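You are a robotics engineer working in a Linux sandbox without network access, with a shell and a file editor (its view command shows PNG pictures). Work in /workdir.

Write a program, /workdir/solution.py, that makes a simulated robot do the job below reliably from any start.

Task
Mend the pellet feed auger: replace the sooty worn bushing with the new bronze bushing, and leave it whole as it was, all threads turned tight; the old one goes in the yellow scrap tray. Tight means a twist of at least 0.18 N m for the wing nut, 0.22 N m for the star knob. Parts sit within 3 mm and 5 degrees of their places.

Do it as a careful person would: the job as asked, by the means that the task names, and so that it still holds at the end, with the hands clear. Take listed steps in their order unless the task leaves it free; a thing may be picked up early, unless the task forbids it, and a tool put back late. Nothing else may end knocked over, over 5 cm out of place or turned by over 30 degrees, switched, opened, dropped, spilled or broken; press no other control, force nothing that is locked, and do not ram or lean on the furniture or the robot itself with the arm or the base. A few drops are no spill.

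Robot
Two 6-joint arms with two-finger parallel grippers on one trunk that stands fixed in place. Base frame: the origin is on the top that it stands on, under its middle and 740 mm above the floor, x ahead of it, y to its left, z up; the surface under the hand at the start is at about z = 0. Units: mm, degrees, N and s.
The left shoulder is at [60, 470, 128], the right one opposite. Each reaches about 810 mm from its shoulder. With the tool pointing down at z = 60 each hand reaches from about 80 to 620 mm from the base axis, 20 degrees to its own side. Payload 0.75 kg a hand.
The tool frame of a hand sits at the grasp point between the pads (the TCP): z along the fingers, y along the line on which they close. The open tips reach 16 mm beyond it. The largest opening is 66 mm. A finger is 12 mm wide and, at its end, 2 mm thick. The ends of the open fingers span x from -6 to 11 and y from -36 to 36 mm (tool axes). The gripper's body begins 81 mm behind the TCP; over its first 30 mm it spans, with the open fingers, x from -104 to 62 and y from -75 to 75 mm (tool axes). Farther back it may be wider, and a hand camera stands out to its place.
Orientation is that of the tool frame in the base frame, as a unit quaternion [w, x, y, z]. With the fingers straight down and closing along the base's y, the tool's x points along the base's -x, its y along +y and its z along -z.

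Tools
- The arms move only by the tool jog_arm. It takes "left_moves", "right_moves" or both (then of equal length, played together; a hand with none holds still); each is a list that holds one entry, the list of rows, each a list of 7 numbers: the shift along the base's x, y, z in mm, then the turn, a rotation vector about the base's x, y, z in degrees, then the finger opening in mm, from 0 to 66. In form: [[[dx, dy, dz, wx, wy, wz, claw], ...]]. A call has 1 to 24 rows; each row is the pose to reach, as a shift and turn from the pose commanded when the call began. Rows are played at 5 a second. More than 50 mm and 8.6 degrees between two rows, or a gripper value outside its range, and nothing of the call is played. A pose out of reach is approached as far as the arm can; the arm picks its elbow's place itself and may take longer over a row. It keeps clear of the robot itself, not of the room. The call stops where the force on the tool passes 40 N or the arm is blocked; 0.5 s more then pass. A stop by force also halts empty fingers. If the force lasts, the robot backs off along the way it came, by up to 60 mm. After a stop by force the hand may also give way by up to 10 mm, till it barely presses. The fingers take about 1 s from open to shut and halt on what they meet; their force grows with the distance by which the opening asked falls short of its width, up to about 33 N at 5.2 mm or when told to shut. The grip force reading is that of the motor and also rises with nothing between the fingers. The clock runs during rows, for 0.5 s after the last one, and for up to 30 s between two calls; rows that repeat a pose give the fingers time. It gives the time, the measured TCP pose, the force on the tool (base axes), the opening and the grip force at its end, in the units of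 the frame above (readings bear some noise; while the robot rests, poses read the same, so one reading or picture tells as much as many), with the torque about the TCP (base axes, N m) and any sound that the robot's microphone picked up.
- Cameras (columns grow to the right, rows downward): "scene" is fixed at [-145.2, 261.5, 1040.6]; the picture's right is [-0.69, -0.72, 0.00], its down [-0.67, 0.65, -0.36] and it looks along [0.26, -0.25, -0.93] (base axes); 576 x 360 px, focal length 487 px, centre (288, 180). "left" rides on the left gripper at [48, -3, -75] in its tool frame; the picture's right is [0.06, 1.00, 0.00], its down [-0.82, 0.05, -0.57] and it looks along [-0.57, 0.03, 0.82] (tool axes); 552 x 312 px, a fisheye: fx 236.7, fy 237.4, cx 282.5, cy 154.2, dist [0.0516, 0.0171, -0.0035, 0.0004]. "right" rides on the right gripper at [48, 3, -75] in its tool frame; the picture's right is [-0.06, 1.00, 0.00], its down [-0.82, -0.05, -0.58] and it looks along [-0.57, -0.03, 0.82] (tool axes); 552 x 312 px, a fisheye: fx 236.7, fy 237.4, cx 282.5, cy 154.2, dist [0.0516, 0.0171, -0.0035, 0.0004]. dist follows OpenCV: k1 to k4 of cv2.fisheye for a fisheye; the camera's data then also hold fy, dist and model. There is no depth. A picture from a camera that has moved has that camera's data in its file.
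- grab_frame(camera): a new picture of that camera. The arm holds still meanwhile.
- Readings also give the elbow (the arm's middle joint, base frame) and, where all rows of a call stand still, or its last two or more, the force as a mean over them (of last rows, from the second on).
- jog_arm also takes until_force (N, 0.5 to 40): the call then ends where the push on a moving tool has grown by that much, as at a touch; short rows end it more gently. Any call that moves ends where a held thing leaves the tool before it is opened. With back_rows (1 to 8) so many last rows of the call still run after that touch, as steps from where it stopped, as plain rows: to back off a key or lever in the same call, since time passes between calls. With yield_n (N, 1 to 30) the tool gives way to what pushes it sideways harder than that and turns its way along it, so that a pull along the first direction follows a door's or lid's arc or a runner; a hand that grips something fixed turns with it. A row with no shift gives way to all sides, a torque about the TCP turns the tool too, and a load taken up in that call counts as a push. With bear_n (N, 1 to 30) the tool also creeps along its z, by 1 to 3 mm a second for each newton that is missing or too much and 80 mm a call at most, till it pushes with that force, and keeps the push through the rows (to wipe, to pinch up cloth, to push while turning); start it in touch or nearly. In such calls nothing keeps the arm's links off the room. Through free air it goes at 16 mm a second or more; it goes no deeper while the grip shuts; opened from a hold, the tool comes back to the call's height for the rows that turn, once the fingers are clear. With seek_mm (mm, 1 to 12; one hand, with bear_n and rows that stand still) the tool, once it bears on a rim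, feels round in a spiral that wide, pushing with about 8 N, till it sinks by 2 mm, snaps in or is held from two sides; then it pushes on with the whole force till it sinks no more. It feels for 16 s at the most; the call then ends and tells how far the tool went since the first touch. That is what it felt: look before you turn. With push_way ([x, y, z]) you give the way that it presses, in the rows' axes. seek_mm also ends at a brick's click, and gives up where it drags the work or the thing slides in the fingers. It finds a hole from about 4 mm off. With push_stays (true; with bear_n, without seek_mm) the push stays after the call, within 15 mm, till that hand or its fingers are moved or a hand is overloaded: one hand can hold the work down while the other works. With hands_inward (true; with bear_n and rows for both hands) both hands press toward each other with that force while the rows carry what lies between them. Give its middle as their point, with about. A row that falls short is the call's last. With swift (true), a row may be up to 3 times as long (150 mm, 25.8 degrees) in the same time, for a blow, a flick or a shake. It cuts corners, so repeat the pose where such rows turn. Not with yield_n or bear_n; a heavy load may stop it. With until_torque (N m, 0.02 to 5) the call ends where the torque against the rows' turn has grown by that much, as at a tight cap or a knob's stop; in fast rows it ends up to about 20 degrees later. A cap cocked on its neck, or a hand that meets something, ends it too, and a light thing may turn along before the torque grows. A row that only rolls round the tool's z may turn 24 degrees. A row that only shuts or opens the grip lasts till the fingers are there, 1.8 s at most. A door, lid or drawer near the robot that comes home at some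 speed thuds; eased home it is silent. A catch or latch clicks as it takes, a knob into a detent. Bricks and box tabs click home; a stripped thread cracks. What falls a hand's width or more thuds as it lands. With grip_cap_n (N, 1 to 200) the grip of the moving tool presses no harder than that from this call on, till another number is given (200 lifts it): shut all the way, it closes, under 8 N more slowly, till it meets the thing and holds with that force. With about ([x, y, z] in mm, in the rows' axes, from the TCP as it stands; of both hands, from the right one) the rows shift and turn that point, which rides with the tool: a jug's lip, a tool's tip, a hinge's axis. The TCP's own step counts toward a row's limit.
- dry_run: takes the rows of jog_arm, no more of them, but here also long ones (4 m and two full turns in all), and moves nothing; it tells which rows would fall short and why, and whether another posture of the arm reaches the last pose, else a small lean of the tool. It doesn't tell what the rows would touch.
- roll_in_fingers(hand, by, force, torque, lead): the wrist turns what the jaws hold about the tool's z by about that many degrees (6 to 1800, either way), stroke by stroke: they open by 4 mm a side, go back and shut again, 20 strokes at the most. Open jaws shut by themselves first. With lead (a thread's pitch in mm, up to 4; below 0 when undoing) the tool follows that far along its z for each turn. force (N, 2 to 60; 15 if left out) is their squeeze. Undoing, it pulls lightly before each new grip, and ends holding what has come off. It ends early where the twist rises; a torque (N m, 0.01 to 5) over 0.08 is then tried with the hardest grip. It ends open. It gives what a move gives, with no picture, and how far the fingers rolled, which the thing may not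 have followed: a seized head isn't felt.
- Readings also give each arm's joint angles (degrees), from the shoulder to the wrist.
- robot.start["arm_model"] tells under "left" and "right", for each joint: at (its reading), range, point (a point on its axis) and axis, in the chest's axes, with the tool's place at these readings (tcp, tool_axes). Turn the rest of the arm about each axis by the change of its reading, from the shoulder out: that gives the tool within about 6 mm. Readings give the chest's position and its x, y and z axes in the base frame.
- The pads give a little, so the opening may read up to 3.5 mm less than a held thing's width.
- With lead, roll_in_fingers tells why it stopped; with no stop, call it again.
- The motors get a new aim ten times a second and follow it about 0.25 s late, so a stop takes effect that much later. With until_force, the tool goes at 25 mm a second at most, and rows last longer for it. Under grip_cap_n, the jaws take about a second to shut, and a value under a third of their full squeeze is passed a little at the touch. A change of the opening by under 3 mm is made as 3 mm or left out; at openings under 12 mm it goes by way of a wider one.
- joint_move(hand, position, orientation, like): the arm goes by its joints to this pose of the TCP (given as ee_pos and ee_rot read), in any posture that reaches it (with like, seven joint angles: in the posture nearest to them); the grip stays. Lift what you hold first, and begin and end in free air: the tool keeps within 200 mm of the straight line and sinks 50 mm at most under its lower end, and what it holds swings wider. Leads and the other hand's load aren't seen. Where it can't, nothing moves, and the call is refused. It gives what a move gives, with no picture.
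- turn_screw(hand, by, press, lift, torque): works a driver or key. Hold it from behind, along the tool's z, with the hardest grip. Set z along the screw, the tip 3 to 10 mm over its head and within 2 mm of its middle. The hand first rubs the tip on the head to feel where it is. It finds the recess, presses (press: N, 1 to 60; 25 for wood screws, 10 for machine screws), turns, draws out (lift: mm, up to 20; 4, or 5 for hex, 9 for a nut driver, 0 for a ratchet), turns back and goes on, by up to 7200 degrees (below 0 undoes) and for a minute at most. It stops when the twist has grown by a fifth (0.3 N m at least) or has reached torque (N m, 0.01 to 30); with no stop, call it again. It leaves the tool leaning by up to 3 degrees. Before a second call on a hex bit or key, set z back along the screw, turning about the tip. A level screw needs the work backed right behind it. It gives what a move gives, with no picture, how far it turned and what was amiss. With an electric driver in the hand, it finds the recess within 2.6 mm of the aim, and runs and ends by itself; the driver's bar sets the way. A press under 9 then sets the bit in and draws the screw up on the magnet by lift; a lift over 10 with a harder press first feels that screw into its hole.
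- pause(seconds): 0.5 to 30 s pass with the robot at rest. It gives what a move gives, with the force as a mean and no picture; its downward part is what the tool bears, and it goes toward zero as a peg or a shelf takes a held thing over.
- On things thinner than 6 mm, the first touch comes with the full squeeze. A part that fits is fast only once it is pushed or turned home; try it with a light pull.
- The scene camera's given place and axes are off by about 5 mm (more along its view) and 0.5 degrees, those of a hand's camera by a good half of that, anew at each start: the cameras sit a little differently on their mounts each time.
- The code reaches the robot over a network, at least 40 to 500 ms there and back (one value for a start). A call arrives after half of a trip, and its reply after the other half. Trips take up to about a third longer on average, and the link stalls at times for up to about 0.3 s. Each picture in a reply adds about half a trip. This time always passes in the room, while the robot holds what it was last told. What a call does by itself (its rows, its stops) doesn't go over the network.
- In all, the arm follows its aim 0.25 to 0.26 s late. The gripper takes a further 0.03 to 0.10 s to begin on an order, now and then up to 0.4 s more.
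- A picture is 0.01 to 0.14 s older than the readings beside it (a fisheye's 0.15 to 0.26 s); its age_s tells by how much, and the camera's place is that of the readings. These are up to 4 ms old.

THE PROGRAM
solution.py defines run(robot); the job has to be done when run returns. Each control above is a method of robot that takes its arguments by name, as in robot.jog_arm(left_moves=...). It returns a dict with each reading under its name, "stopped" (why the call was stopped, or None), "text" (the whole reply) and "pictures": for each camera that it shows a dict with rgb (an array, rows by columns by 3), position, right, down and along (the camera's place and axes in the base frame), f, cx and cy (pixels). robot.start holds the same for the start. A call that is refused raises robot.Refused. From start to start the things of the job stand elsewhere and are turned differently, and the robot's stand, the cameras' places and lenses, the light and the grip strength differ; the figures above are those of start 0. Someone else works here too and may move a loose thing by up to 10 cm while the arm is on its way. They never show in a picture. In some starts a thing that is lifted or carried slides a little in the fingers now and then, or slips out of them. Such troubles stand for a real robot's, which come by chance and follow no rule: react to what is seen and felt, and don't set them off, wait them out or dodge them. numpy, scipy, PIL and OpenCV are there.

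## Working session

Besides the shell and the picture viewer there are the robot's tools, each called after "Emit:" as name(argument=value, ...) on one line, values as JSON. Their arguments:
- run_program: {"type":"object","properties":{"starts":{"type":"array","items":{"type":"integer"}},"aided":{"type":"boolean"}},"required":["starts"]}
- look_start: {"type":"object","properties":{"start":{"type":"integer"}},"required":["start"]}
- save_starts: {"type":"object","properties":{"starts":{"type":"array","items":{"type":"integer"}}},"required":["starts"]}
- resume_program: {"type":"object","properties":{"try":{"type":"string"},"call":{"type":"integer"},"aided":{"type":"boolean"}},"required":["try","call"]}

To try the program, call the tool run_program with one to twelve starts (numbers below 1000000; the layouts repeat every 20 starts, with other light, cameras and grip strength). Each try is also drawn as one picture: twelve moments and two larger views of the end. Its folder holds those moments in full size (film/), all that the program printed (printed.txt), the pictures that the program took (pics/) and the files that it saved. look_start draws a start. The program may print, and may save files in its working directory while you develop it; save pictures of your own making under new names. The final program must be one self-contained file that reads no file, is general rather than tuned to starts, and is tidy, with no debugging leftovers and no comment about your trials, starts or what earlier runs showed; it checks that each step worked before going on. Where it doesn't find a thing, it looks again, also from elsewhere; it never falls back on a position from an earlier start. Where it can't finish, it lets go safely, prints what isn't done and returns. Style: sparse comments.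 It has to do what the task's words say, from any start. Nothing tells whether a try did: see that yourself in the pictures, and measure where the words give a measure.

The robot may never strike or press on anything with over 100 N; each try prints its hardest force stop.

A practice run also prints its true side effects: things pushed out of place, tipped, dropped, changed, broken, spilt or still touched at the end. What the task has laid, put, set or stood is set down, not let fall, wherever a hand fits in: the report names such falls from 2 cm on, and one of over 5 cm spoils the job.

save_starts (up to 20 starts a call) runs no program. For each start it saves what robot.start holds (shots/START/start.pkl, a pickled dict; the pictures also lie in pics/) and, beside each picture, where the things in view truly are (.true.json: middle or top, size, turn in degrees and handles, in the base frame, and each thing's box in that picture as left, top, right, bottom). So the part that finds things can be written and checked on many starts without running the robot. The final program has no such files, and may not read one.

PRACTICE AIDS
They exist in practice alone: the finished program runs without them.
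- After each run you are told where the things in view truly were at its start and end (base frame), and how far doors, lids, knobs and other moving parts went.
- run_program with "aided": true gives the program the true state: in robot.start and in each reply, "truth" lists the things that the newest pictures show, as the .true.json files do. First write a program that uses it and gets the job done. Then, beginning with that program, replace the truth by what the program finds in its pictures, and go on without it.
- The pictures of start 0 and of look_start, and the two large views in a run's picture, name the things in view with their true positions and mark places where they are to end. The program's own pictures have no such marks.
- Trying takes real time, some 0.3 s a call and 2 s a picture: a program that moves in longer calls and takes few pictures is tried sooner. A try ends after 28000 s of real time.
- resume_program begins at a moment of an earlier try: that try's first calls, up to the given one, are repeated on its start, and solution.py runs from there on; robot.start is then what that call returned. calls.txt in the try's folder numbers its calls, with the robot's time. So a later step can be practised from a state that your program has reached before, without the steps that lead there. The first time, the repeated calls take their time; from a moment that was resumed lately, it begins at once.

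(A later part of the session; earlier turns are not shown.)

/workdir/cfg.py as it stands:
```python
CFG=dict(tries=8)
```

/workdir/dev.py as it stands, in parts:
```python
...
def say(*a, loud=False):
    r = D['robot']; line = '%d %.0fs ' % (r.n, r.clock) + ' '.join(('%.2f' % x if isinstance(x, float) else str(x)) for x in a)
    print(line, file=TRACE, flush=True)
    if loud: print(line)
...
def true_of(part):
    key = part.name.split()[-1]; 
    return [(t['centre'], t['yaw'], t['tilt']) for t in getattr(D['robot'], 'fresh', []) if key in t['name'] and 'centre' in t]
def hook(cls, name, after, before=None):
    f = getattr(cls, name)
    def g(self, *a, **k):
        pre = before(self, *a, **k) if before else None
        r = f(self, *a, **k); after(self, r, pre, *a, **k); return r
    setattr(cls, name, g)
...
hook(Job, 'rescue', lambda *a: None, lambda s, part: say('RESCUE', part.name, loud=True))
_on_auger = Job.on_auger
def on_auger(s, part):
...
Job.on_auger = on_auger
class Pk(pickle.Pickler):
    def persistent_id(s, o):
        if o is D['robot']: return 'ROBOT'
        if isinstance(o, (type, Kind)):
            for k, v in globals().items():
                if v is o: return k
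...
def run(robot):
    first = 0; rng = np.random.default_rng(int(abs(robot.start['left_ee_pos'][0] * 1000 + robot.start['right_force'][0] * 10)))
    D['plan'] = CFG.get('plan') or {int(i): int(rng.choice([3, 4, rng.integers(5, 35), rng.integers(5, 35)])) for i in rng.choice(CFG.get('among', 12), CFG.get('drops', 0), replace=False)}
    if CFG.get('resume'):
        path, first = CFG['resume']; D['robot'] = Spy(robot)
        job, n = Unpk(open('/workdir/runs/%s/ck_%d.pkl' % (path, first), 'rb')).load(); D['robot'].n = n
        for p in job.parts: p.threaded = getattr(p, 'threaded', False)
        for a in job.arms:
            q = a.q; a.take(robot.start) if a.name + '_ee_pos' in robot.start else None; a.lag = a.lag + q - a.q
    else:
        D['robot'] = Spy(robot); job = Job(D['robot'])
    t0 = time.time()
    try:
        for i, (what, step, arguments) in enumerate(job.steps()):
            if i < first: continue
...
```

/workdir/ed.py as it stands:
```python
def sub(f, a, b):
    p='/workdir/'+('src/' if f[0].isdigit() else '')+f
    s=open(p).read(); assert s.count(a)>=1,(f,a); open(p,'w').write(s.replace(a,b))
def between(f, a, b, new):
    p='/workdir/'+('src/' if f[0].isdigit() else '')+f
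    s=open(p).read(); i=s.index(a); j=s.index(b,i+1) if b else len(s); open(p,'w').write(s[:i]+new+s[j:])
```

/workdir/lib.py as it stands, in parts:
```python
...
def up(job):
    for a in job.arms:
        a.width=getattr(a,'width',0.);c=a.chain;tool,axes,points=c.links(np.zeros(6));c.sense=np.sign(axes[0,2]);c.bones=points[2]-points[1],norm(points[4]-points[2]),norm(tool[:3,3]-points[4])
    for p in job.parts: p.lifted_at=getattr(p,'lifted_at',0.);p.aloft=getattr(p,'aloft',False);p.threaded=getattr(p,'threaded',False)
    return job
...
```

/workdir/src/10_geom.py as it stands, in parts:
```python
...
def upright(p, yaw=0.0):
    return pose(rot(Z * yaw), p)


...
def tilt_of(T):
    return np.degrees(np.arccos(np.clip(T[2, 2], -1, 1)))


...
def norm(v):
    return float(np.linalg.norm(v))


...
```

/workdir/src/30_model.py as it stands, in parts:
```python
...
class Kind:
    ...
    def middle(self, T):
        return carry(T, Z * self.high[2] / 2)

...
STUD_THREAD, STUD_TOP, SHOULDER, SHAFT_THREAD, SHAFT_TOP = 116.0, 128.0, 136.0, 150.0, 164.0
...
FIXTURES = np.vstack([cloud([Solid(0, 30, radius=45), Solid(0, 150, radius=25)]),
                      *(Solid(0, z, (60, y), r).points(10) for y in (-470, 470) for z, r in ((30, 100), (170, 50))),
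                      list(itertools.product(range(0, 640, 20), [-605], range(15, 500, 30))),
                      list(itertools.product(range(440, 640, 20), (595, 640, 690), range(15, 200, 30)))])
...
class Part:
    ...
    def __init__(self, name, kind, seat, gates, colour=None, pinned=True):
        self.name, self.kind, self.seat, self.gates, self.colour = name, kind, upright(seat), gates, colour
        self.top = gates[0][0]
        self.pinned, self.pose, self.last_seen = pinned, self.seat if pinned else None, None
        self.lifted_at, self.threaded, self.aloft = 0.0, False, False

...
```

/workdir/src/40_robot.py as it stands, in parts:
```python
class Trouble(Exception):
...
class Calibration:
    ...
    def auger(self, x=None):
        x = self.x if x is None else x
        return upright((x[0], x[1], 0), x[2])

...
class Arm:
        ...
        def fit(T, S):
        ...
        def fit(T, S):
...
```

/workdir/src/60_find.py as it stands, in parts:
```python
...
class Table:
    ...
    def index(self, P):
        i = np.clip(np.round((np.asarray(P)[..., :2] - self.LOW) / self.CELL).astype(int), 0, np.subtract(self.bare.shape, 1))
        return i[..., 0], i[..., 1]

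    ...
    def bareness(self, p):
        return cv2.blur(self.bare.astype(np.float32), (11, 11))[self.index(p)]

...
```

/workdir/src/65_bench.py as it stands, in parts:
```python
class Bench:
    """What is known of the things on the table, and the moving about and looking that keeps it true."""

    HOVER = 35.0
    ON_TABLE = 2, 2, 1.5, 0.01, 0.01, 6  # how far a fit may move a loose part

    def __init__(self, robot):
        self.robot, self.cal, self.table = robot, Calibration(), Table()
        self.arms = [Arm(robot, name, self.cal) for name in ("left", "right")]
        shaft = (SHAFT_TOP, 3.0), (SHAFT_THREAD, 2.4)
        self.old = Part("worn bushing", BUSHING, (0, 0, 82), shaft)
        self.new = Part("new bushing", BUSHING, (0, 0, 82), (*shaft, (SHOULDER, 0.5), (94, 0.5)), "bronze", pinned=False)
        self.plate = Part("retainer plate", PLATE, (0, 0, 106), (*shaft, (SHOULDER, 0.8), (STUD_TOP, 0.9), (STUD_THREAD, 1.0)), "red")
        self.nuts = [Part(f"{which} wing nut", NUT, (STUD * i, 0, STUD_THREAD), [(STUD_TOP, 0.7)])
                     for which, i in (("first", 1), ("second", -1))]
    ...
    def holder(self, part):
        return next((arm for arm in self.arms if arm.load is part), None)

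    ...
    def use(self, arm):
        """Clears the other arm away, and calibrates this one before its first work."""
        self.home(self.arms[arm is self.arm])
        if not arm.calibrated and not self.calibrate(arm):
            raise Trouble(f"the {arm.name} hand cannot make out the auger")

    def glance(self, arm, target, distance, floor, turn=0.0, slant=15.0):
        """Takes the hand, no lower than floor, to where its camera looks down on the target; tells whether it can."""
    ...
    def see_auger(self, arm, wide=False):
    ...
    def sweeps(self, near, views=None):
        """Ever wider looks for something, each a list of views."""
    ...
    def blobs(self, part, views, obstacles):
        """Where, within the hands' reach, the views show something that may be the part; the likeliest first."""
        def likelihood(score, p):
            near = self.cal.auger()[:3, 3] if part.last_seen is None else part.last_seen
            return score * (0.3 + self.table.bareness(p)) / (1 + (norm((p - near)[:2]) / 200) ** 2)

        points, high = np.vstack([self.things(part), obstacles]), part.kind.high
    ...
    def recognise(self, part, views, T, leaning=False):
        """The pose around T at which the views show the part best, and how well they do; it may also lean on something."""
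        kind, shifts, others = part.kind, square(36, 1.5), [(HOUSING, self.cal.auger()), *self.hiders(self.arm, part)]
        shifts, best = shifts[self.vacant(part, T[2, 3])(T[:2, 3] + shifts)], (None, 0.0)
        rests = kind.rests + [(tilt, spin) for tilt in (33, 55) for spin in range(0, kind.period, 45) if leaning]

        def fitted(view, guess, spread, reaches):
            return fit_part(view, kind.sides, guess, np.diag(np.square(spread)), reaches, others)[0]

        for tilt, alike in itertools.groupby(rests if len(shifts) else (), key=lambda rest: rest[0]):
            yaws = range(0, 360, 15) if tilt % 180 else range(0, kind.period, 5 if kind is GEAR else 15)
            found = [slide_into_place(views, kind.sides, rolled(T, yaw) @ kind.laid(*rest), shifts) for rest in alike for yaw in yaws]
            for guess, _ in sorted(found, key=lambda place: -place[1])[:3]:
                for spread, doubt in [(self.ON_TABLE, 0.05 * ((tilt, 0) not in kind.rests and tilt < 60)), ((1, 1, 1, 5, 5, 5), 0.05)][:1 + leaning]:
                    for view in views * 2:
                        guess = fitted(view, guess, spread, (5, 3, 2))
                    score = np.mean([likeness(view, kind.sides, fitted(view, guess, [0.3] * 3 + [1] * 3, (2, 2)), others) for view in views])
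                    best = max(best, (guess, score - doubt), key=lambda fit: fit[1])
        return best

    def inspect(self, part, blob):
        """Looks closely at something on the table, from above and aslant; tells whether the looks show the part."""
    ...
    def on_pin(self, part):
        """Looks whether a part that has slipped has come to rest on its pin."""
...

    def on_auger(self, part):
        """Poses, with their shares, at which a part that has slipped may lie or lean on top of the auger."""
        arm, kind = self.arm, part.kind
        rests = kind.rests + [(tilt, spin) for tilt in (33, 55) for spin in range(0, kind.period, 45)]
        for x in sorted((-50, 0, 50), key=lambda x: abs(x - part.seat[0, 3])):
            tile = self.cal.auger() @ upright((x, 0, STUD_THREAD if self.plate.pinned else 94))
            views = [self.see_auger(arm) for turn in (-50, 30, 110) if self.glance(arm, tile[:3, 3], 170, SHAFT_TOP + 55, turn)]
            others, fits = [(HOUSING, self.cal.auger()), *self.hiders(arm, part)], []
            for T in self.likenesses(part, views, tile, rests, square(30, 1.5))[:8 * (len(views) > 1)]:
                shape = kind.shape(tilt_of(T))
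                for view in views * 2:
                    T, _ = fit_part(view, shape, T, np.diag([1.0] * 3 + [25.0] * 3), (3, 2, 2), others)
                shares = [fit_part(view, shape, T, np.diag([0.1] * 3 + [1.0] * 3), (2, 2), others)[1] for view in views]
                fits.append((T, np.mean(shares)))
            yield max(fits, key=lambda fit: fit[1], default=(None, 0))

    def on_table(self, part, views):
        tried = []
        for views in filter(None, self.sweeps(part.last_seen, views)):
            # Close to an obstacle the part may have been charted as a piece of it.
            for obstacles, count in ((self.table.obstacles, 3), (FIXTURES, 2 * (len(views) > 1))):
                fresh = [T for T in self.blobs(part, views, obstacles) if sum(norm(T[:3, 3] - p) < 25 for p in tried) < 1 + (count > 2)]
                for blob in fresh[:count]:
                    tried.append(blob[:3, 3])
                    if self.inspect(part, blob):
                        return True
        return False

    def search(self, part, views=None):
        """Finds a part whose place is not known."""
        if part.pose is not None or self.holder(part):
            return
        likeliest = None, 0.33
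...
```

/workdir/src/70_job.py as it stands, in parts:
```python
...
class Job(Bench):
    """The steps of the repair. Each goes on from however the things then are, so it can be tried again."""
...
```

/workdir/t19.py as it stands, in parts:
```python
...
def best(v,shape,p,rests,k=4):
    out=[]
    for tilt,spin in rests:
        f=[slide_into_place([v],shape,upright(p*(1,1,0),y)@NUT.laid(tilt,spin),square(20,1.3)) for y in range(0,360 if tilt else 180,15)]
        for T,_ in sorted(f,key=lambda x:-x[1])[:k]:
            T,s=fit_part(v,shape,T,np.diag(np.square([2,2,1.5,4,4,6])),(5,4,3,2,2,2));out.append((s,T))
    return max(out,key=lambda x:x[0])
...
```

View /tmp/m.png

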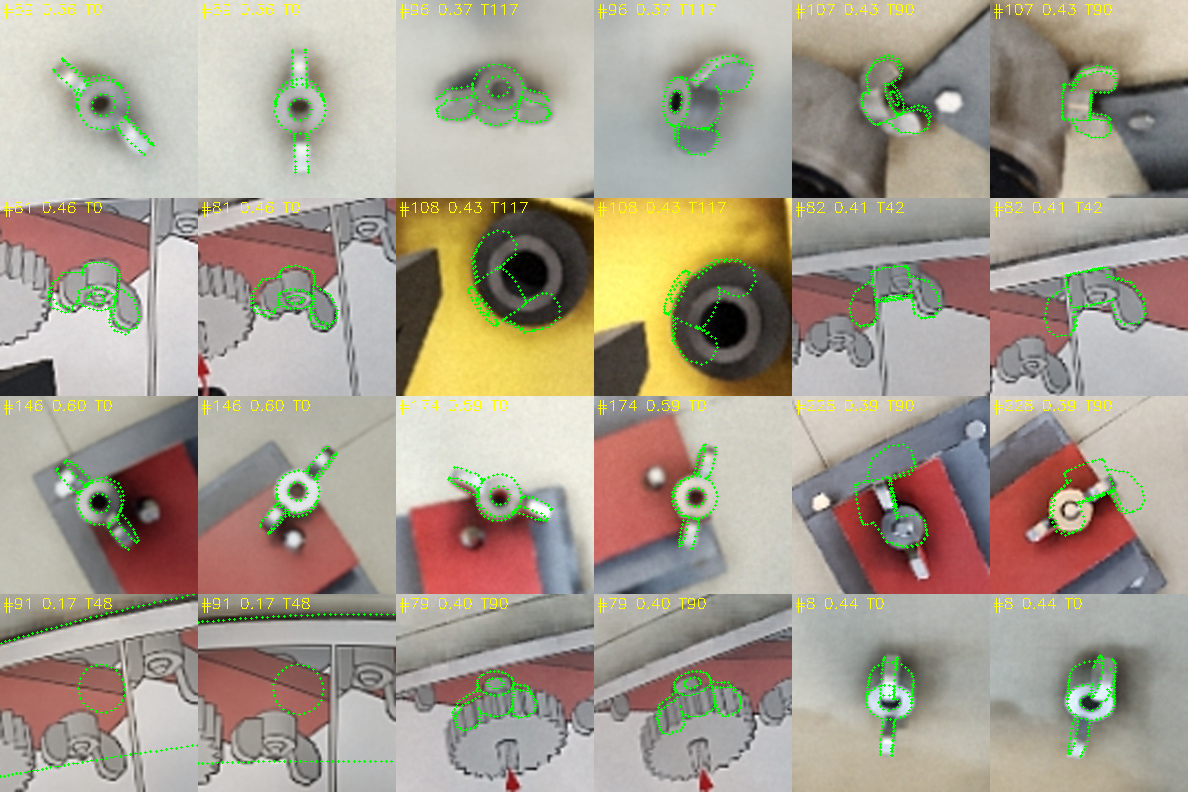

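```bash
cd /workdir; cat > a.py <<'EOF'
from ed import *
f='65_bench.py'
sub(f,'''    ON_TABLE = 2, 2, 1.5, 0.01, 0.01, 6  # how far a fit may move a loose part
''','''    ON_TABLE = 2, 2, 1.5, 0.01, 0.01, 6  # how far a fit may move a loose part
    ALIKE = 0.46  # the likeness from which a part counts as found
''')
sub(f,'''            return score * (0.3 + self.table.bareness(p)) / (1 + (norm((p - near)[:2]) / 200) ** 2)
''','''            in_vain = sum(norm(p - place) < 25 for place in part.sought)
            return score * 0.3 ** in_vain * (0.3 + self.table.bareness(p)) / (1 + (norm((p - near)[:2]) / 200) ** 2)
''')
sub(f,'''                    best = max(best, (guess, score - doubt), key=lambda fit: fit[1])
        return best
''','''                    best = max(best, (guess, score - doubt), key=lambda fit: fit[1])
        # On bare table little else can look like it.
        return best[0], best[1] * (1 + 0.35 * self.table.bareness(T[:3, 3]))
''')
s=open('src/'+f).read()
s=s[:s.index('    def on_auger(self, part):')]+'''    def on_auger(self, part):
        """Looks whether a part that has slipped lies or leans on top of the auger."""
        for x in sorted((-50, 0, 50), key=lambda x: abs(x - part.seat[0, 3])):
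            tile = self.cal.auger() @ upright((x, 0, STUD_THREAD if self.plate.pinned else 94))
            views = [self.see_auger(self.arm) for turn in (-50, 30, 110) if self.glance(self.arm, tile[:3, 3], 170, SHAFT_TOP + 55, turn)]
            T, score = self.recognise(part, views, tile, leaning=True) if len(views) > 1 else (None, 0)
            if score > self.ALIKE:
                part.pose = T
                return True
        return False

    def on_table(self, part, views):
        for views in filter(None, self.sweeps(part.last_seen, views)):
            # Close to an obstacle the part may have been charted as a piece of it.
            for obstacles, count in ((self.table.obstacles, 3), (FIXTURES, 2 * (len(views) > 1))):
                for blob in self.blobs(part, views, obstacles)[:count]:
                    if self.inspect(part, blob):
                        return True
                    part.sought.append(blob[:3, 3])
        return False

    def search(self, part, views=None):
        """Finds a part whose place is not known."""
        if part.pose is not None or self.holder(part):
            return
        if part.aloft:
            self.use(self.arm)
        if not (part.aloft and (self.on_pin(part) or self.on_auger(part)) or self.on_table(part, views)):
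            raise Trouble(f"the {part.name} is not to be found")


'''
open('src/'+f,'w').write(s)
sub('30_model.py','''        self.pinned, self.pose, self.last_seen = pinned, self.seat if pinned else None, None
''','''        self.pinned, self.pose, self.last_seen, self.sought = pinned, self.seat if pinned else None, None, []
''')
d=open('dev.py').read()
a=d.index('_on_auger = Job.on_auger');b=d.index('class Pk')
d=d[:a]+'''hook(Job, 'recognise', lambda s, r, pre, part, views, T, leaning=False: say('  recog', part.name, [v.idx for v in views], 'at', T[:3, 3].round(), 'score', float(r[1]), r[0] is not None and (part.kind.middle(r[0]).round(), round(tilt_of(r[0]))), 'bare %.1f' % s.table.bareness(T[:3, 3]), 'cpu %.0f' % (time.process_time() - pre), true_of(part)), lambda *a, **k: time.process_time())
'''+d[b:]
d=d.replace("for p in job.parts: p.threaded = getattr(p, 'threaded', False)","for p in job.parts: p.threaded = getattr(p, 'threaded', False); p.sought = getattr(p, 'sought', [])")
open('dev.py','w').write(d)
l=open('lib.py').read()
l=l.replace("p.threaded=getattr(p,'threaded',False)","p.threaded=getattr(p,'threaded',False);p.sought=getattr(p,'sought',[])")
open('lib.py','w').write(l)
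EOF
python3 a.py; tail -c 300 old/src_062/65_bench.py | od -c | tail -3; echo "CFG=dict(tries=8,drops=1)" > cfg.py; ./build.sh dev.py; python3 -c "import solution"; cat build.sh; grep -n "likenesses\|sightings" src/* dev.py
```

```text
0000420   a   m   e   }       i   s       n   o   t       t   o       b
0000440   e       f   o   u   n   d   "   )  \n  \n  \n
0000454
2246 solution.py
#!/bin/bash
cd /workdir; cat src/*.py "$@" > solution.py; python3 -m py_compile solution.py && wc -l solution.py
```

Emit:
run_program(starts=[262,263,264,265,266,267,268,269,270,271,272,273], aided=true)

```text
start 262: the program ran to its end; ended at 1379 s after 682 calls; force stops 0; side effects: none; picture: runs/058_start262/film.png
truly, at the start (base frame, mm): new bronze bushing middle [193.0, -47.0, 12.0], turned 150.0 degrees; retainer plate middle [285.0, 110.0, 111.0], turned -90.0 degrees; drive gear middle [285.0, 110.0, 143.0], turned -90.0 degrees; wing nut middle [285.0, 165.0, 126.0], turned -90.0 degrees; wing nut middle [285.0, 55.0, 126.0], turned -90.0 degrees; star knob middle [285.0, 110.0, 164.0], turned -90.0 degrees; yellow scrap tray inside top [280.0, -180.0, 4.0], turned -90.0 degrees; leaflet middle [576.0, 183.0, 133.0], turned -91.0 degrees; yellow scrap tray middle [280.0, -180.0, 13.0], turned -90.0 degrees
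truly, at the end (base frame, mm): retainer plate middle [284.0, 111.0, 111.0], turned -90.0 degrees; drive gear middle [285.0, 110.0, 143.0], turned -90.0 degrees; wing nut middle [285.0, 165.0, 126.0], turned -76.0 degrees; wing nut middle [285.0, 55.0, 126.0], turned 124.0 degrees; star knob middle [285.0, 110.0, 164.0], turned 47.0 degrees; sooty worn bushing middle [282.0, -143.0, 16.0], turned -23.0 degrees; yellow scrap tray inside top [280.0, -180.0, 4.0], turned -90.0 degrees
292 584s DROP retainer plate [141. 218. 143.]
292 584s MISHAP 5 the retainer plate slipped out of the fingers
333 693s FOUND  [146. 213.   1.] T0
681 1379s DONE
real 1117 s, cpu 126 s

start 263: the program ran to its end; ended at 1498 s after 808 calls; force stops 0; side effects: none; picture: runs/058_start263/film.png
truly, at the start (base frame, mm): new bronze bushing middle [182.0, 14.0, 12.0], turned 159.0 degrees; retainer plate middle [285.0, 110.0, 111.0], turned -90.0 degrees; drive gear middle [285.0, 110.0, 143.0], turned -90.0 degrees; wing nut middle [285.0, 165.0, 126.0], turned -90.0 degrees; wing nut middle [285.0, 55.0, 126.0], turned -90.0 degrees; star knob middle [285.0, 110.0, 164.0], turned -90.0 degrees; yellow scrap tray inside top [280.0, -180.0, 4.0], turned -90.0 degrees; leaflet middle [567.0, 60.0, 133.0], turned -80.0 degrees; yellow scrap tray middle [280.0, -180.0, 13.0], turned -90.0 degrees
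truly, at the end (base frame, mm): retainer plate middle [285.0, 109.0, 111.0], turned -90.0 degrees; drive gear middle [285.0, 110.0, 143.0], turned -90.0 degrees; wing nut middle [285.0, 165.0, 126.0], turned -77.0 degrees; wing nut middle [285.0, 55.0, 126.0], turned -90.0 degrees; star knob middle [285.0, 110.0, 164.0], turned 43.0 degrees; sooty worn bushing middle [280.0, -141.0, 16.0], turned 90.0 degrees; yellow scrap tray inside top [280.0, -180.0, 4.0], turned -90.0 degrees
386 672s DROP first wing nut [288. 169. 226.]
386 672s MISHAP 9 the first wing nut slipped out of the fingers
428 769s FOUND  [415. 108.   7.] T90
428 769s RESCUE first wing nut
807 1498s DONE
real 1523 s, cpu 340 s

start 264: the program ran to its end; ended at 1259 s after 643 calls; force stops 0; side effects: none; picture: runs/058_start264/film.png
truly, at the start (base frame, mm): new bronze bushing middle [139.0, 188.0, 12.0], turned 147.0 degrees; retainer plate middle [285.0, 110.0, 111.0], turned -90.0 degrees; drive gear middle [285.0, 110.0, 143.0], turned -90.0 degrees; wing nut middle [285.0, 165.0, 126.0], turned -90.0 degrees; wing nut middle [285.0, 55.0, 126.0], turned -90.0 degrees; star knob middle [285.0, 110.0, 164.0], turned -90.0 degrees; yellow scrap tray inside top [280.0, -180.0, 4.0], turned -90.0 degrees; leaflet middle [468.0, 236.0, 133.0], turned -83.0 degrees; yellow scrap tray middle [280.0, -180.0, 13.0], turned -90.0 degrees
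truly, at the end (base frame, mm): retainer plate middle [285.0, 110.0, 111.0], turned 90.0 degrees; drive gear middle [286.0, 110.0, 143.0], turned -90.0 degrees; wing nut middle [285.0, 165.0, 126.0], turned -65.0 degrees; wing nut middle [285.0, 55.0, 126.0], turned -90.0 degrees; star knob middle [285.0, 110.0, 164.0], turned 45.0 degrees; sooty worn bushing middle [281.0, -141.0, 16.0], turned 115.0 degrees; yellow scrap tray inside top [280.0, -180.0, 4.0], turned -90.0 degrees; leaflet middle [468.0, 236.0, 133.0], turned -83.0 degrees
342 633s MISHAP 8 the retainer plate slipped out of the fingers
642 1259s DONE
real 1108 s, cpu 144 s

start 265: the program ran to its end; ended at 1153 s after 677 calls; force stops 0; side effects: none; picture: runs/058_start265/film.png
truly, at the start (base frame, mm): new bronze bushing middle [117.0, 107.0, 12.0], turned 124.0 degrees; retainer plate middle [285.0, 110.0, 111.0], turned -90.0 degrees; drive gear middle [285.0, 110.0, 143.0], turned -90.0 degrees; wing nut middle [285.0, 165.0, 126.0], turned -90.0 degrees; wing nut middle [285.0, 55.0, 126.0], turned -90.0 degrees; star knob middle [285.0, 110.0, 164.0], turned -90.0 degrees; yellow scrap tray inside top [231.0, -97.0, 4.0], turned 95.0 degrees; leaflet middle [549.0, 212.0, 133.0], turned -79.0 degrees; yellow scrap tray middle [231.0, -97.0, 13.0], turned 95.0 degrees
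truly, at the end (base frame, mm): retainer plate middle [286.0, 109.0, 111.0], turned -90.0 degrees; drive gear middle [284.0, 110.0, 143.0], turned -90.0 degrees; wing nut middle [285.0, 165.0, 126.0], turned -71.0 degrees; wing nut middle [285.0, 55.0, 126.0], turned -88.0 degrees; star knob middle [285.0, 110.0, 164.0], turned 61.0 degrees; sooty worn bushing middle [228.0, -61.0, 16.0], turned -130.0 degrees; yellow scrap tray inside top [231.0, -97.0, 4.0], turned 95.0 degrees; leaflet middle [549.0, 212.0, 133.0], turned -79.0 degrees
272 493s DROP first wing nut [281. 173. 157.]
272 493s MISHAP 4 the first wing nut slipped out of the fingers
276 498s FOUND pin [291. 167. 122.] T0
676 1153s DONE
real 867 s, cpu 67 s

start 266: the program ran to its end; ended at 1375 s after 712 calls; force stops 0; side effects: none; picture: runs/058_start266/film.png
truly, at the start (base frame, mm): new bronze bushing middle [158.0, 25.0, 12.0], turned -103.0 degrees; retainer plate middle [285.0, 110.0, 111.0], turned -90.0 degrees; drive gear middle [285.0, 110.0, 143.0], turned -90.0 degrees; wing nut middle [285.0, 165.0, 126.0], turned -90.0 degrees; wing nut middle [285.0, 55.0, 126.0], turned -90.0 degrees; star knob middle [285.0, 110.0, 164.0], turned -90.0 degrees; yellow scrap tray inside top [280.0, -180.0, 4.0], turned -90.0 degrees; leaflet middle [483.0, 138.0, 133.0], turned -81.0 degrees; yellow scrap tray middle [280.0, -180.0, 13.0], turned -90.0 degrees
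truly, at the end (base frame, mm): retainer plate middle [286.0, 109.0, 111.0], turned 90.0 degrees; drive gear middle [285.0, 111.0, 143.0], turned -90.0 degrees; wing nut middle [285.0, 165.0, 126.0], turned -73.0 degrees; wing nut middle [285.0, 55.0, 126.0], turned -85.0 degrees; star knob middle [285.0, 110.0, 164.0], turned 46.0 degrees; sooty worn bushing middle [282.0, -144.0, 16.0], turned 115.0 degrees; yellow scrap tray inside top [280.0, -180.0, 4.0], turned -90.0 degrees; leaflet middle [483.0, 138.0, 133.0], turned -81.0 degrees
360 665s MISHAP 8 the retainer plate is not where it was
586 1100s DROP star knob [286. 317.  42.]
586 1100s MISHAP 12 the star knob slipped out of the fingers
635 1216s FOUND  [282. 321.   0.] T0
711 1374s DONE
real 1163 s, cpu 146 s

start 267: the program ran to its end; ended at 1432 s after 770 calls; force stops 0; side effects: none; picture: runs/058_start267/film.png
truly, at the start (base frame, mm): new bronze bushing middle [323.0, -29.0, 12.0], turned -108.0 degrees; retainer plate middle [285.0, 110.0, 111.0], turned -90.0 degrees; drive gear middle [285.0, 110.0, 143.0], turned -90.0 degrees; wing nut middle [285.0, 165.0, 126.0], turned -90.0 degrees; wing nut middle [285.0, 55.0, 126.0], turned -90.0 degrees; star knob middle [285.0, 110.0, 164.0], turned -90.0 degrees; yellow scrap tray inside top [174.0, -91.0, 4.0], turned -33.0 degrees; leaflet middle [500.0, 131.0, 133.0], turned -94.0 degrees
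truly, at the end (base frame, mm): retainer plate middle [285.0, 109.0, 111.0], turned -91.0 degrees; drive gear middle [285.0, 110.0, 143.0], turned 30.0 degrees; wing nut middle [285.0, 165.0, 126.0], turned -73.0 degrees; wing nut middle [285.0, 55.0, 126.0], turned -96.0 degrees; star knob middle [285.0, 110.0, 164.0], turned 45.0 degrees; sooty worn bushing middle [198.0, -79.0, 16.0], turned -147.0 degrees; yellow scrap tray inside top [174.0, -91.0, 4.0], turned -33.0 degrees
545 1002s MISHAP 11 the drive gear is not where it was
609 1118s DROP drive gear [360. 465.  35.]
609 1118s MISHAP 11 the drive gear slipped out of the fingers
655 1227s FOUND  [358. 466.  -1.] T0
769 1431s DONE
real 1205 s, cpu 149 s

start 268: the program ran to its end; ended at 1341 s after 744 calls; force stops 0; side effects: none; picture: runs/058_start268/film.png
truly, at the start (base frame, mm): new bronze bushing middle [297.0, 65.0, 12.0], turned 111.0 degrees; retainer plate middle [185.0, 110.0, 111.0], turned -90.0 degrees; drive gear middle [185.0, 110.0, 143.0], turned -90.0 degrees; wing nut middle [185.0, 165.0, 126.0], turned -90.0 degrees; wing nut middle [185.0, 55.0, 126.0], turned -90.0 degrees; star knob middle [185.0, 110.0, 164.0], turned -90.0 degrees; yellow scrap tray inside top [180.0, -180.0, 4.0], turned -90.0 degrees; leaflet middle [490.0, 181.0, 133.0], turned -92.0 degrees; yellow scrap tray middle [180.0, -180.0, 13.0], turned -90.0 degrees
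truly, at the end (base frame, mm): retainer plate middle [186.0, 109.0, 111.0], turned 90.0 degrees; drive gear middle [185.0, 109.0, 143.0], turned 60.0 degrees; wing nut middle [185.0, 165.0, 126.0], turned 72.0 degrees; wing nut middle [185.0, 55.0, 126.0], turned -96.0 degrees; star knob middle [185.0, 110.0, 164.0], turned 35.0 degrees; sooty worn bushing middle [180.0, -167.0, 16.0], turned -31.0 degrees; yellow scrap tray inside top [180.0, -180.0, 4.0], turned -90.0 degrees; leaflet middle [490.0, 181.0, 133.0], turned -92.0 degrees
282 489s MISHAP 5 the retainer plate slipped out of the fingers
599 1053s DROP drive gear [303. 338.  32.]
599 1053s MISHAP 11 the drive gear slipped out of the fingers
641 1147s FOUND  [298. 341.  -1.] T0
671 1195s MISHAP 12 the star knob is not where it was
743 1341s DONE
real 1236 s, cpu 187 s

start 269: the program ran to its end; ended at 1155 s after 700 calls; force stops 0; side effects: none; picture: runs/058_start269/film.png
truly, at the start (base frame, mm): new bronze bushing middle [119.0, 221.0, 12.0], turned 69.0 degrees; retainer plate middle [185.0, 110.0, 111.0], turned -90.0 degrees; drive gear middle [185.0, 110.0, 143.0], turned -90.0 degrees; wing nut middle [185.0, 165.0, 126.0], turned -90.0 degrees; wing nut middle [185.0, 55.0, 126.0], turned -90.0 degrees; star knob middle [185.0, 110.0, 164.0], turned -90.0 degrees; yellow scrap tray inside top [180.0, -180.0, 4.0], turned -90.0 degrees; leaflet middle [483.0, 54.0, 133.0], turned -104.0 degrees; yellow scrap tray middle [180.0, -180.0, 13.0], turned -90.0 degrees
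truly, at the end (base frame, mm): retainer plate middle [184.0, 111.0, 111.0], turned -90.0 degrees; drive gear middle [184.0, 110.0, 143.0], turned -90.0 degrees; wing nut middle [185.0, 165.0, 126.0], turned -98.0 degrees; wing nut middle [185.0, 55.0, 126.0], turned -102.0 degrees; star knob middle [185.0, 110.0, 164.0], turned 31.0 degrees; sooty worn bushing middle [181.0, -157.0, 16.0], turned -49.0 degrees; yellow scrap tray inside top [180.0, -180.0, 4.0], turned -90.0 degrees; enamel mug middle [550.0, 690.0, 40.0], turned 50.0 degrees
506 832s MISHAP 10 the second wing nut does not go on
699 1155s DONE
real 955 s, cpu 86 s

start 270: the program ran to its end; ended at 1326 s after 705 calls; force stops 0; side effects: none; picture: runs/058_start270/film.png
truly, at the start (base frame, mm): new bronze bushing middle [301.0, 160.0, 12.0], turned 121.0 degrees; retainer plate middle [285.0, 10.0, 111.0], turned -90.0 degrees; drive gear middle [285.0, 10.0, 143.0], turned -90.0 degrees; wing nut middle [285.0, 65.0, 126.0], turned -90.0 degrees; wing nut middle [285.0, -45.0, 126.0], turned -90.0 degrees; star knob middle [285.0, 10.0, 164.0], turned -90.0 degrees; yellow scrap tray inside top [144.0, -152.0, 4.0], turned -176.0 degrees; yellow scrap tray middle [144.0, -152.0, 13.0], turned -176.0 degrees; leaflet middle [570.0, -118.0, 133.0], turned -71.0 degrees
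truly, at the end (base frame, mm): retainer plate middle [284.0, 10.0, 111.0], turned -90.0 degrees; drive gear middle [285.0, 10.0, 143.0], turned 30.0 degrees; wing nut middle [285.0, 65.0, 126.0], turned -84.0 degrees; wing nut middle [285.0, -45.0, 126.0], turned -127.0 degrees; star knob middle [285.0, 10.0, 164.0], turned 46.0 degrees; sooty worn bushing middle [145.0, -151.0, 16.0], turned 140.0 degrees; yellow scrap tray inside top [144.0, -152.0, 4.0], turned -176.0 degrees
567 1038s DROP drive gear [258. 261.  37.]
567 1038s MISHAP 11 the drive gear slipped out of the fingers
608 1136s FOUND  [257. 264.  -0.] T0
704 1325s DONE
real 1096 s, cpu 116 s

start 271: the program ran to its end; ended at 2707 s after 1320 calls; force stops 2, the hardest at 55 N; side effects: none; picture: runs/058_start271/film.png
truly, at the start (base frame, mm): new bronze bushing middle [157.0, -35.0, 12.0], turned -12.0 degrees; retainer plate middle [185.0, 110.0, 111.0], turned -90.0 degrees; drive gear middle [185.0, 110.0, 143.0], turned -90.0 degrees; wing nut middle [185.0, 165.0, 126.0], turned -90.0 degrees; wing nut middle [185.0, 55.0, 126.0], turned -90.0 degrees; star knob middle [185.0, 110.0, 164.0], turned -90.0 degrees; yellow scrap tray inside top [180.0, -180.0, 4.0], turned -90.0 degrees; leaflet middle [448.0, 233.0, 133.0], turned -106.0 degrees; yellow scrap tray middle [180.0, -180.0, 13.0], turned -90.0 degrees
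truly, at the end (base frame, mm): new bronze bushing middle [157.0, -35.0, 12.0], turned -12.0 degrees; drive gear middle [160.0, 301.0, 7.0], turned -58.0 degrees; star knob middle [129.0, 247.0, 15.0], turned 50.0 degrees; yellow scrap tray inside top [180.0, -180.0, 4.0], turned -90.0 degrees; enamel mug middle [550.0, 690.0, 40.0], turned 50.0 degrees; leaflet middle [448.0, 234.0, 133.0], turned -106.0 degrees
71 116s MISHAP 0 the right hand cannot make out the auger
119 209s MISHAP 0 the right hand cannot make out the auger
162 288s MISHAP 0 the right hand cannot make out the auger
216 388s MISHAP 1 the star knob is not to be seen
289 558s MISHAP 1 the arm finds no way to a pose
379 701s DROP star knob [158. 233. 151.]
379 701s MISHAP 1 the star knob slipped out of the fingers
422 796s FOUND  [131. 214.  16.] T90
453 846s MISHAP 3 the second wing nut is not to be seen
625 1213s MISHAP 3 the second wing nut is not to be found
687 1361s MISHAP 3 the arm finds no way to a pose
857 1703s MISHAP 3 the second wing nut is not to be found
929 1881s MISHAP 3 the arm finds no way to a pose
984 2006s MISHAP 3 the arm finds no way to a pose
1167 2402s MISHAP 3 the second wing nut is not to be found
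1319 2706s MISHAP 3 the second wing nut is not to be found
1319 2706s FAILED 3 take off the second wing nut Trouble('gave up')
real 2461 s, cpu 919 s

start 272: the program ran to its end; ended at 2005 s after 879 calls; force stops 0; side effects: none; picture: runs/058_start272/film.png
truly, at the start (base frame, mm): new bronze bushing middle [141.0, 191.0, 12.0], turned 27.0 degrees; retainer plate middle [135.0, 60.0, 111.0], turned -90.0 degrees; drive gear middle [135.0, 60.0, 143.0], turned -90.0 degrees; wing nut middle [135.0, 115.0, 126.0], turned -90.0 degrees; wing nut middle [135.0, 5.0, 126.0], turned -90.0 degrees; star knob middle [135.0, 60.0, 164.0], turned -90.0 degrees; yellow scrap tray inside top [130.0, -230.0, 4.0], turned -90.0 degrees; leaflet middle [361.0, 177.0, 133.0], turned -96.0 degrees; yellow scrap tray middle [130.0, -230.0, 13.0], turned -90.0 degrees
truly, at the end (base frame, mm): retainer plate middle [135.0, 59.0, 111.0], turned -91.0 degrees; drive gear middle [135.0, 60.0, 143.0], turned -90.0 degrees; wing nut middle [135.0, 115.0, 126.0], turned -25.0 degrees; wing nut middle [135.0, 5.0, 126.0], turned -30.0 degrees; star knob middle [135.0, 60.0, 164.0], turned 28.0 degrees; sooty worn bushing middle [129.0, -209.0, 16.0], turned -96.0 degrees; yellow scrap tray inside top [130.0, -230.0, 4.0], turned -90.0 degrees; enamel mug middle [500.0, 640.0, 40.0], turned 50.0 degrees; leaflet middle [361.0, 177.0, 133.0], turned -96.0 degrees
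52 104s MISHAP 1 the star knob is not to be seen
246 609s MISHAP 1 the star knob is not to be found
516 1219s DROP new bushing [132. 186.  43.]
516 1219s MISHAP 7 the new bushing slipped out of the fingers
563 1322s FOUND  [132. 192.  -1.] T0
878 2005s DONE
real 1604 s, cpu 303 s

start 273: the program ran to its end; ended at 1229 s after 716 calls; force stops 0; side effects: none; picture: runs/058_start273/film.png
truly, at the start (base frame, mm): new bronze bushing middle [364.0, 222.0, 12.0], turned 61.0 degrees; retainer plate middle [285.0, 110.0, 111.0], turned -90.0 degrees; drive gear middle [285.0, 110.0, 143.0], turned -90.0 degrees; wing nut middle [285.0, 165.0, 126.0], turned -90.0 degrees; wing nut middle [285.0, 55.0, 126.0], turned -90.0 degrees; star knob middle [285.0, 110.0, 164.0], turned -90.0 degrees; yellow scrap tray inside top [280.0, -180.0, 4.0], turned -90.0 degrees; leaflet middle [562.0, 78.0, 133.0], turned -96.0 degrees; yellow scrap tray middle [280.0, -180.0, 13.0], turned -90.0 degrees
truly, at the end (base frame, mm): retainer plate middle [285.0, 111.0, 111.0], turned -91.0 degrees; drive gear middle [285.0, 110.0, 143.0], turned -90.0 degrees; wing nut middle [285.0, 165.0, 126.0], turned -74.0 degrees; wing nut middle [285.0, 55.0, 126.0], turned -86.0 degrees; star knob middle [285.0, 110.0, 164.0], turned 59.0 degrees; sooty worn bushing middle [279.0, -140.0, 16.0], turned -19.0 degrees; yellow scrap tray inside top [280.0, -180.0, 4.0], turned -90.0 degrees
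376 604s MISHAP 8 the retainer plate is not where it was
495 817s DROP second wing nut [303. 377.  42.]
495 817s MISHAP 10 the second wing nut slipped out of the fingers
535 907s FOUND  [296. 381.   0.] T0
715 1229s DONE
real 1058 s, cpu 123 s
```

```bash
cd /workdir; cat tr.sh tv.sh; grep -v "^[0-9]* [0-9]*s     mv" runs/058_start271/trace.txt | head -90 | cut -c1-230
```

```text
#!/bin/bash
# tr.sh run [pattern]: short trace
f=$(ls -d /workdir/runs/$1*/trace.txt | head -1)
grep -v -e '    mv' -e 'shut .* nut 12' -e 'shut star knob 29' -e 'auger True 0.[89]' -e 'auger True 1' -e ' twist ' $f | sed 's/  */ /g; s/\[ /[/g; s/ \]/]/g; s/\.0\([],]\)/\1/g' | cut -c1-${2:-170}
#!/bin/bash
# tv.sh run from to [width]
awk -v a=$2 -v b=$3 '$1>=a && $1<=b' /workdir/runs/$1*/trace.txt | sed 's/  */ /g; s/\[ /[/g; s/ \]/]/g; s/\.0\([],]\)/\1/g; s/stopped in row //; s/(the readings are from after the stop)//; s/! jog_arm/!/' | cut -c1-${4:-150}
0 0s STEP 0 find the auger, the tray and the new bushing
8 10s   pic 1 auger False 0.38 331 corr [0. 0. 0. 0. 0. 0.] at [370.5 191.2 263.4] y15 t20
8 10s   pic 1 auger False 0.36 501 corr [0. 0. 0. 0. 0. 0.] at [370.5 191.2 263.4] y15 t20
11 14s   pic 2 auger False 0.43 454 corr [0. 0. 0. 0. 0. 0.] at [339.9 195.1 264. ] y-45 t5
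11 14s   pic 2 auger True 0.57 367 corr [ 5.5 -3.1 -1.4 -1.9  0.1 -6.5] at [345.4 192.  262.7] y-51 t4
14 20s   pic 3 auger False 0.34 407 corr [0. 0. 0. 0. 0. 0.] at [201.  172.3 225.2] y-136 t25
14 20s   pic 3 auger False 0.49 102 corr [0. 0. 0. 0. 0. 0.] at [201.  172.3 225.2] y-136 t25
19 28s   pic 4 auger False 0.36 339 corr [0. 0. 0. 0. 0. 0.] at [200.1 149.4 221.9] y19 t35
19 28s   pic 4 auger True 0.87 296 corr [-56.6 -28.2   0.8   1.1  -0.3  -6.5] at [143.5 121.2 222.7] y13 t34
24 36s   pic 5 auger True 0.85 343 corr [-6.8 -2.4  2.5  0.7  1.5 -0.5] at [209.6 122.1 224.5] y-150 t40
25 38s     twist -0.00 -0.15
27 39s   pic 6 FINGERS FAILED
27 39s   pic 6 auger True 0.84 320 corr [-0.1  0.3  0.3 -0.   0.1  0.3] at [213.2 110.8 225. ] y-156 t40
27 39s auger True [122.5  76.   81.1] [10.7  1.4 -2.8  0.8 -1.4 -0.2] [-224.9 -105.2    0. ]
32 47s   pic 7 auger False 0.66 29 corr [0. 0. 0. 0. 0. 0.] at [178.   64.  304.3] y-74 t25
35 51s   pic 8 auger False 0.49 512 corr [0. 0. 0. 0. 0. 0.] at [168.4 110.8 330.9] y-74 t5
38 54s   pic 9 auger False 0.37 291 corr [0. 0. 0. 0. 0. 0.] at [257.  175.  304.6] y-57 t10
43 61s   pic 10 auger False 0.45 623 corr [0. 0. 0. 0. 0. 0.] at [295.2 375.8 304.8] y-145 t10
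46 64s   pic 11 auger False 0.38 634 corr [0. 0. 0. 0. 0. 0.] at [328.3 384.6 332.7] y-101 t20
46 64s   tray [  79.6 -216.8    0. ] y82 t0
46 64s   blobs new bushing [0, 7, 8, 9, 10, 11] [ 68. -80.] [172. 428.] [  96. -312.] [  28. -312.] [504. 380.]
51 78s   pic 12 auger False 0.24 524 corr [0. 0. 0. 0. 0. 0.] at [148.2  11.3 256.3] y-66 t35
51 78s   pic 12 auger True 0.85 516 corr [-44.4 -22.1  -4.   -2.    1.4  -6.5] at [103.8 -10.8 252.3] y-73 t34
54 86s   pic 13 auger False 0.38 407 corr [0. 0. 0. 0. 0. 0.] at [144.1  48.2 226.1] y81 t10
54 86s   pic 13 auger False 0.32 120 corr [0. 0. 0. 0. 0. 0.] at [144.1  48.2 226.1] y81 t10
57 91s   pic 14 auger False 0.47 467 corr [0. 0. 0. 0. 0. 0.] at [180.8  25.8 224. ] y116 t25
57 91s   pic 14 auger False 0.29 493 corr [0. 0. 0. 0. 0. 0.] at [180.8  25.8 224. ] y116 t25
62 100s   pic 15 auger False 0.34 292 corr [0. 0. 0. 0. 0. 0.] at [155.9  66.5 223.8] y-63 t20
62 100s   pic 15 auger False 0.36 306 corr [0. 0. 0. 0. 0. 0.] at [155.9  66.5 223.8] y-63 t20
65 106s   pic 16 auger False 0.31 455 corr [0. 0. 0. 0. 0. 0.] at [147.2  48.2 224.5] y86 t10
65 106s   pic 16 auger False 0.29 150 corr [0. 0. 0. 0. 0. 0.] at [147.2  48.2 224.5] y86 t10
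68 112s   pic 17 auger False 0.53 290 corr [0. 0. 0. 0. 0. 0.] at [144.8  64.5 228.8] y-89 t20
68 112s   pic 17 auger False 0.29 306 corr [0. 0. 0. 0. 0. 0.] at [144.8  64.5 228.8] y-89 t20
71 116s   pic 18 auger False 0.51 298 corr [0. 0. 0. 0. 0. 0.] at [145.7  64.6 228.7] y-89 t20
71 116s   pic 18 auger False 0.34 306 corr [0. 0. 0. 0. 0. 0.] at [145.7  64.6 228.7] y-89 t20
71 116s MISHAP 0 the right hand cannot make out the auger
77 129s   pic 20 auger False 0.50 14 corr [0. 0. 0. 0. 0. 0.] at [176.5  65.4 304.2] y-75 t25
80 132s   pic 21 auger False 0.20 612 corr [0. 0. 0. 0. 0. 0.] at [203.3 195.5 305.4] y-99 t10
83 135s   pic 22 auger False 0.25 257 corr [0. 0. 0. 0. 0. 0.] at [258.4 173.8 306.4] y-57 t11
86 140s   pic 23 auger False 0.33 519 corr [0. 0. 0. 0. 0. 0.] at [293.6 374.9 303.6] y-145 t10
89 145s   pic 24 auger False 0.00 0 corr [0. 0. 0. 0. 0. 0.] at [333.  453.5 331.9] y79 t20
89 145s   tray [ 112.5 -224.7    0. ] y85 t0
89 145s   blobs new bushing [19, 20, 21, 22, 23, 24] [204.  -4.] [ 96. -80.] [176. 440.] [ 148. -320.] [ 608. -412.]
93 158s   recog new bushing [25] at [204.  -4.   0.] score 0.26 (array([179.,  11.,  15.]), 60) bare 0.3 cpu 1 [([157.0, -35.0, 12.0], -12.0, 0)]
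98 171s   pic 26 auger True 0.82 494 corr [ 7.8 -4.6 -1.  -1.3 -0.8  0.4] at [174.4  21.9 255. ] y-68 t33
102 178s   pic 27 auger False 0.39 368 corr [0. 0. 0. 0. 0. 0.] at [145.8  47.3 225.5] y81 t10
102 178s   pic 27 auger False 0.44 373 corr [0. 0. 0. 0. 0. 0.] at [145.8  47.3 225.5] y81 t10
105 183s   pic 28 auger False 0.49 430 corr [0. 0. 0. 0. 0. 0.] at [184.7  23.5 226.3] y116 t25
105 183s   pic 28 auger False 0.44 448 corr [0. 0. 0. 0. 0. 0.] at [184.7  23.5 226.3] y116 t25
110 192s   pic 29 auger False 0.36 309 corr [0. 0. 0. 0. 0. 0.] at [159.   65.7 224.9] y-64 t20
110 192s   pic 29 auger False 0.36 312 corr [0. 0. 0. 0. 0. 0.] at [159.   65.7 224.9] y-64 t20
113 198s   pic 30 auger False 0.31 367 corr [0. 0. 0. 0. 0. 0.] at [149.7  47.  222.6] y86 t10
113 198s   pic 30 auger False 0.51 348 corr [0. 0. 0. 0. 0. 0.] at [149.7  47.  222.6] y86 t10
116 205s   pic 31 auger False 0.40 300 corr [0. 0. 0. 0. 0. 0.] at [149.   61.9 228.1] y-89 t20
116 205s   pic 31 auger False 0.26 315 corr [0. 0. 0. 0. 0. 0.] at [149.   61.9 228.1] y-89 t20
119 209s   pic 32 auger False 0.36 304 corr [0. 0. 0. 0. 0. 0.] at [148.7  62.4 229.7] y-89 t20
119 209s   pic 32 auger False 0.25 307 corr [0. 0. 0. 0. 0. 0.] at [148.7  62.4 229.7] y-89 t20
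119 209s MISHAP 0 the right hand cannot make out the auger
125 222s   pic 34 auger False 0.59 17 corr [0. 0. 0. 0. 0. 0.] at [178.2  64.8 304.2] y-74 t25
128 225s   pic 35 auger False 0.19 611 corr [0. 0. 0. 0. 0. 0.] at [204.8 193.8 304.6] y-99 t10
131 227s   pic 36 auger False 0.24 289 corr [0. 0. 0. 0. 0. 0.] at [258.7 176.4 304.9] y-57 t10
134 232s   pic 37 auger False 0.33 483 corr [0. 0. 0. 0. 0. 0.] at [293.9 375.3 304.8] y-145 t10
137 237s   pic 38 auger False 0.00 0 corr [0. 0. 0. 0. 0. 0.] at [332.5 454.4 332.6] y79 t20
137 237s   tray [ 116.8 -227.5    0. ] y84 t0
137 237s   blobs new bushing [33, 34, 35, 36, 37, 38] [180. 452.] [100. -84.] [  84. -180.] [204.  -4.] [ 616. -412.]
140 246s   recog new bushing [39] at [180. 452.   0.] score 0.12 (array([186., 432.,  12.]), 180) bare 1.0 cpu 1 [([157.0, -35.0, 12.0], -12.0, 0)]
144 256s   pic 40 auger True 0.80 520 corr [ 2.8 -1.6 -0.3 -0.3 -0.4  0. ] at [174.3  20.1 256. ] y-69 t34
147 261s   pic 41 auger False 0.40 381 corr [0. 0. 0. 0. 0. 0.] at [146.6  47.  225.5] y81 t10
147 261s   pic 41 auger False 0.34 160 corr [0. 0. 0. 0. 0. 0.] at [146.6  47.  225.5] y81 t10
150 266s   pic 42 auger False 0.48 425 corr [0. 0. 0. 0. 0. 0.] at [185.   24.1 225. ] y116 t25
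150 266s   pic 42 auger False 0.39 428 corr [0. 0. 0. 0. 0. 0.] at [185.   24.1 225. ] y116 t25
153 272s   pic 43 auger False 0.37 310 corr [0. 0. 0. 0. 0. 0.] at [160.8  64.2 228.3] y-64 t20
153 272s   pic 43 auger False 0.37 317 corr [0. 0. 0. 0. 0. 0.] at [160.8  64.2 228.3] y-64 t20
156 278s   pic 44 auger False 0.35 357 corr [0. 0. 0. 0. 0. 0.] at [151.2  47.3 224.5] y86 t10
156 278s   pic 44 auger False 0.34 163 corr [0. 0. 0. 0. 0. 0.] at [151.2  47.3 224.5] y86 t10
159 284s   pic 45 auger False 0.36 305 corr [0. 0. 0. 0. 0. 0.] at [148.6  61.8 228.2] y-89 t20
159 284s   pic 45 auger False 0.24 325 corr [0. 0. 0. 0. 0. 0.] at [148.6  61.8 228.2] y-89 t20
162 288s   pic 46 auger False 0.36 303 corr [0. 0. 0. 0. 0. 0.] at [149.8  62.1 227.7] y-89 t20
162 288s   pic 46 auger False 0.26 329 corr [0. 0. 0. 0. 0. 0.] at [149.8  62.1 227.7] y-89 t20
162 288s MISHAP 0 the right hand cannot make out the auger
168 301s   pic 48 auger False 0.42 19 corr [0. 0. 0. 0. 0. 0.] at [176.8  63.8 303. ] y-75 t25
171 304s   pic 49 auger False 0.25 613 corr [0. 0. 0. 0. 0. 0.] at [203.6 194.6 305.7] y-98 t10
174 306s   pic 50 auger False 0.24 275 corr [0. 0. 0. 0. 0. 0.] at [260.3 174.7 305.1] y-56 t10
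177 311s   pic 51 auger False 0.33 479 corr [0. 0. 0. 0. 0. 0.] at [293.3 374.6 305.7] y-145 t10
180 316s   pic 52 auger False 0.00 0 corr [0. 0. 0. 0. 0. 0.] at [332.5 454.5 332.4] y80 t20
180 316s   tray [ 116.8 -228.3    0. ] y87 t0
180 316s   blobs new bushing [47, 48, 49, 50, 51, 52] [100. -84.] [  84. -184.] [204.  -4.] [180. 448.] [ 144. -332.]
184 329s   pic 53 auger True 0.81 507 corr [ 1.8 -0.8 -0.3 -0.2 -0.2 -0. ] at [175.   21.9 254.5] y-69 t35
187 335s   pic 54 auger False 0.38 376 corr [0. 0. 0. 0. 0. 0.] at [147.6  47.4 224.5] y81 t10
187 335s   pic 54 auger False 0.43 136 corr [0. 0. 0. 0. 0. 0.] at [147.6  47.4 224.5] y81 t10
```

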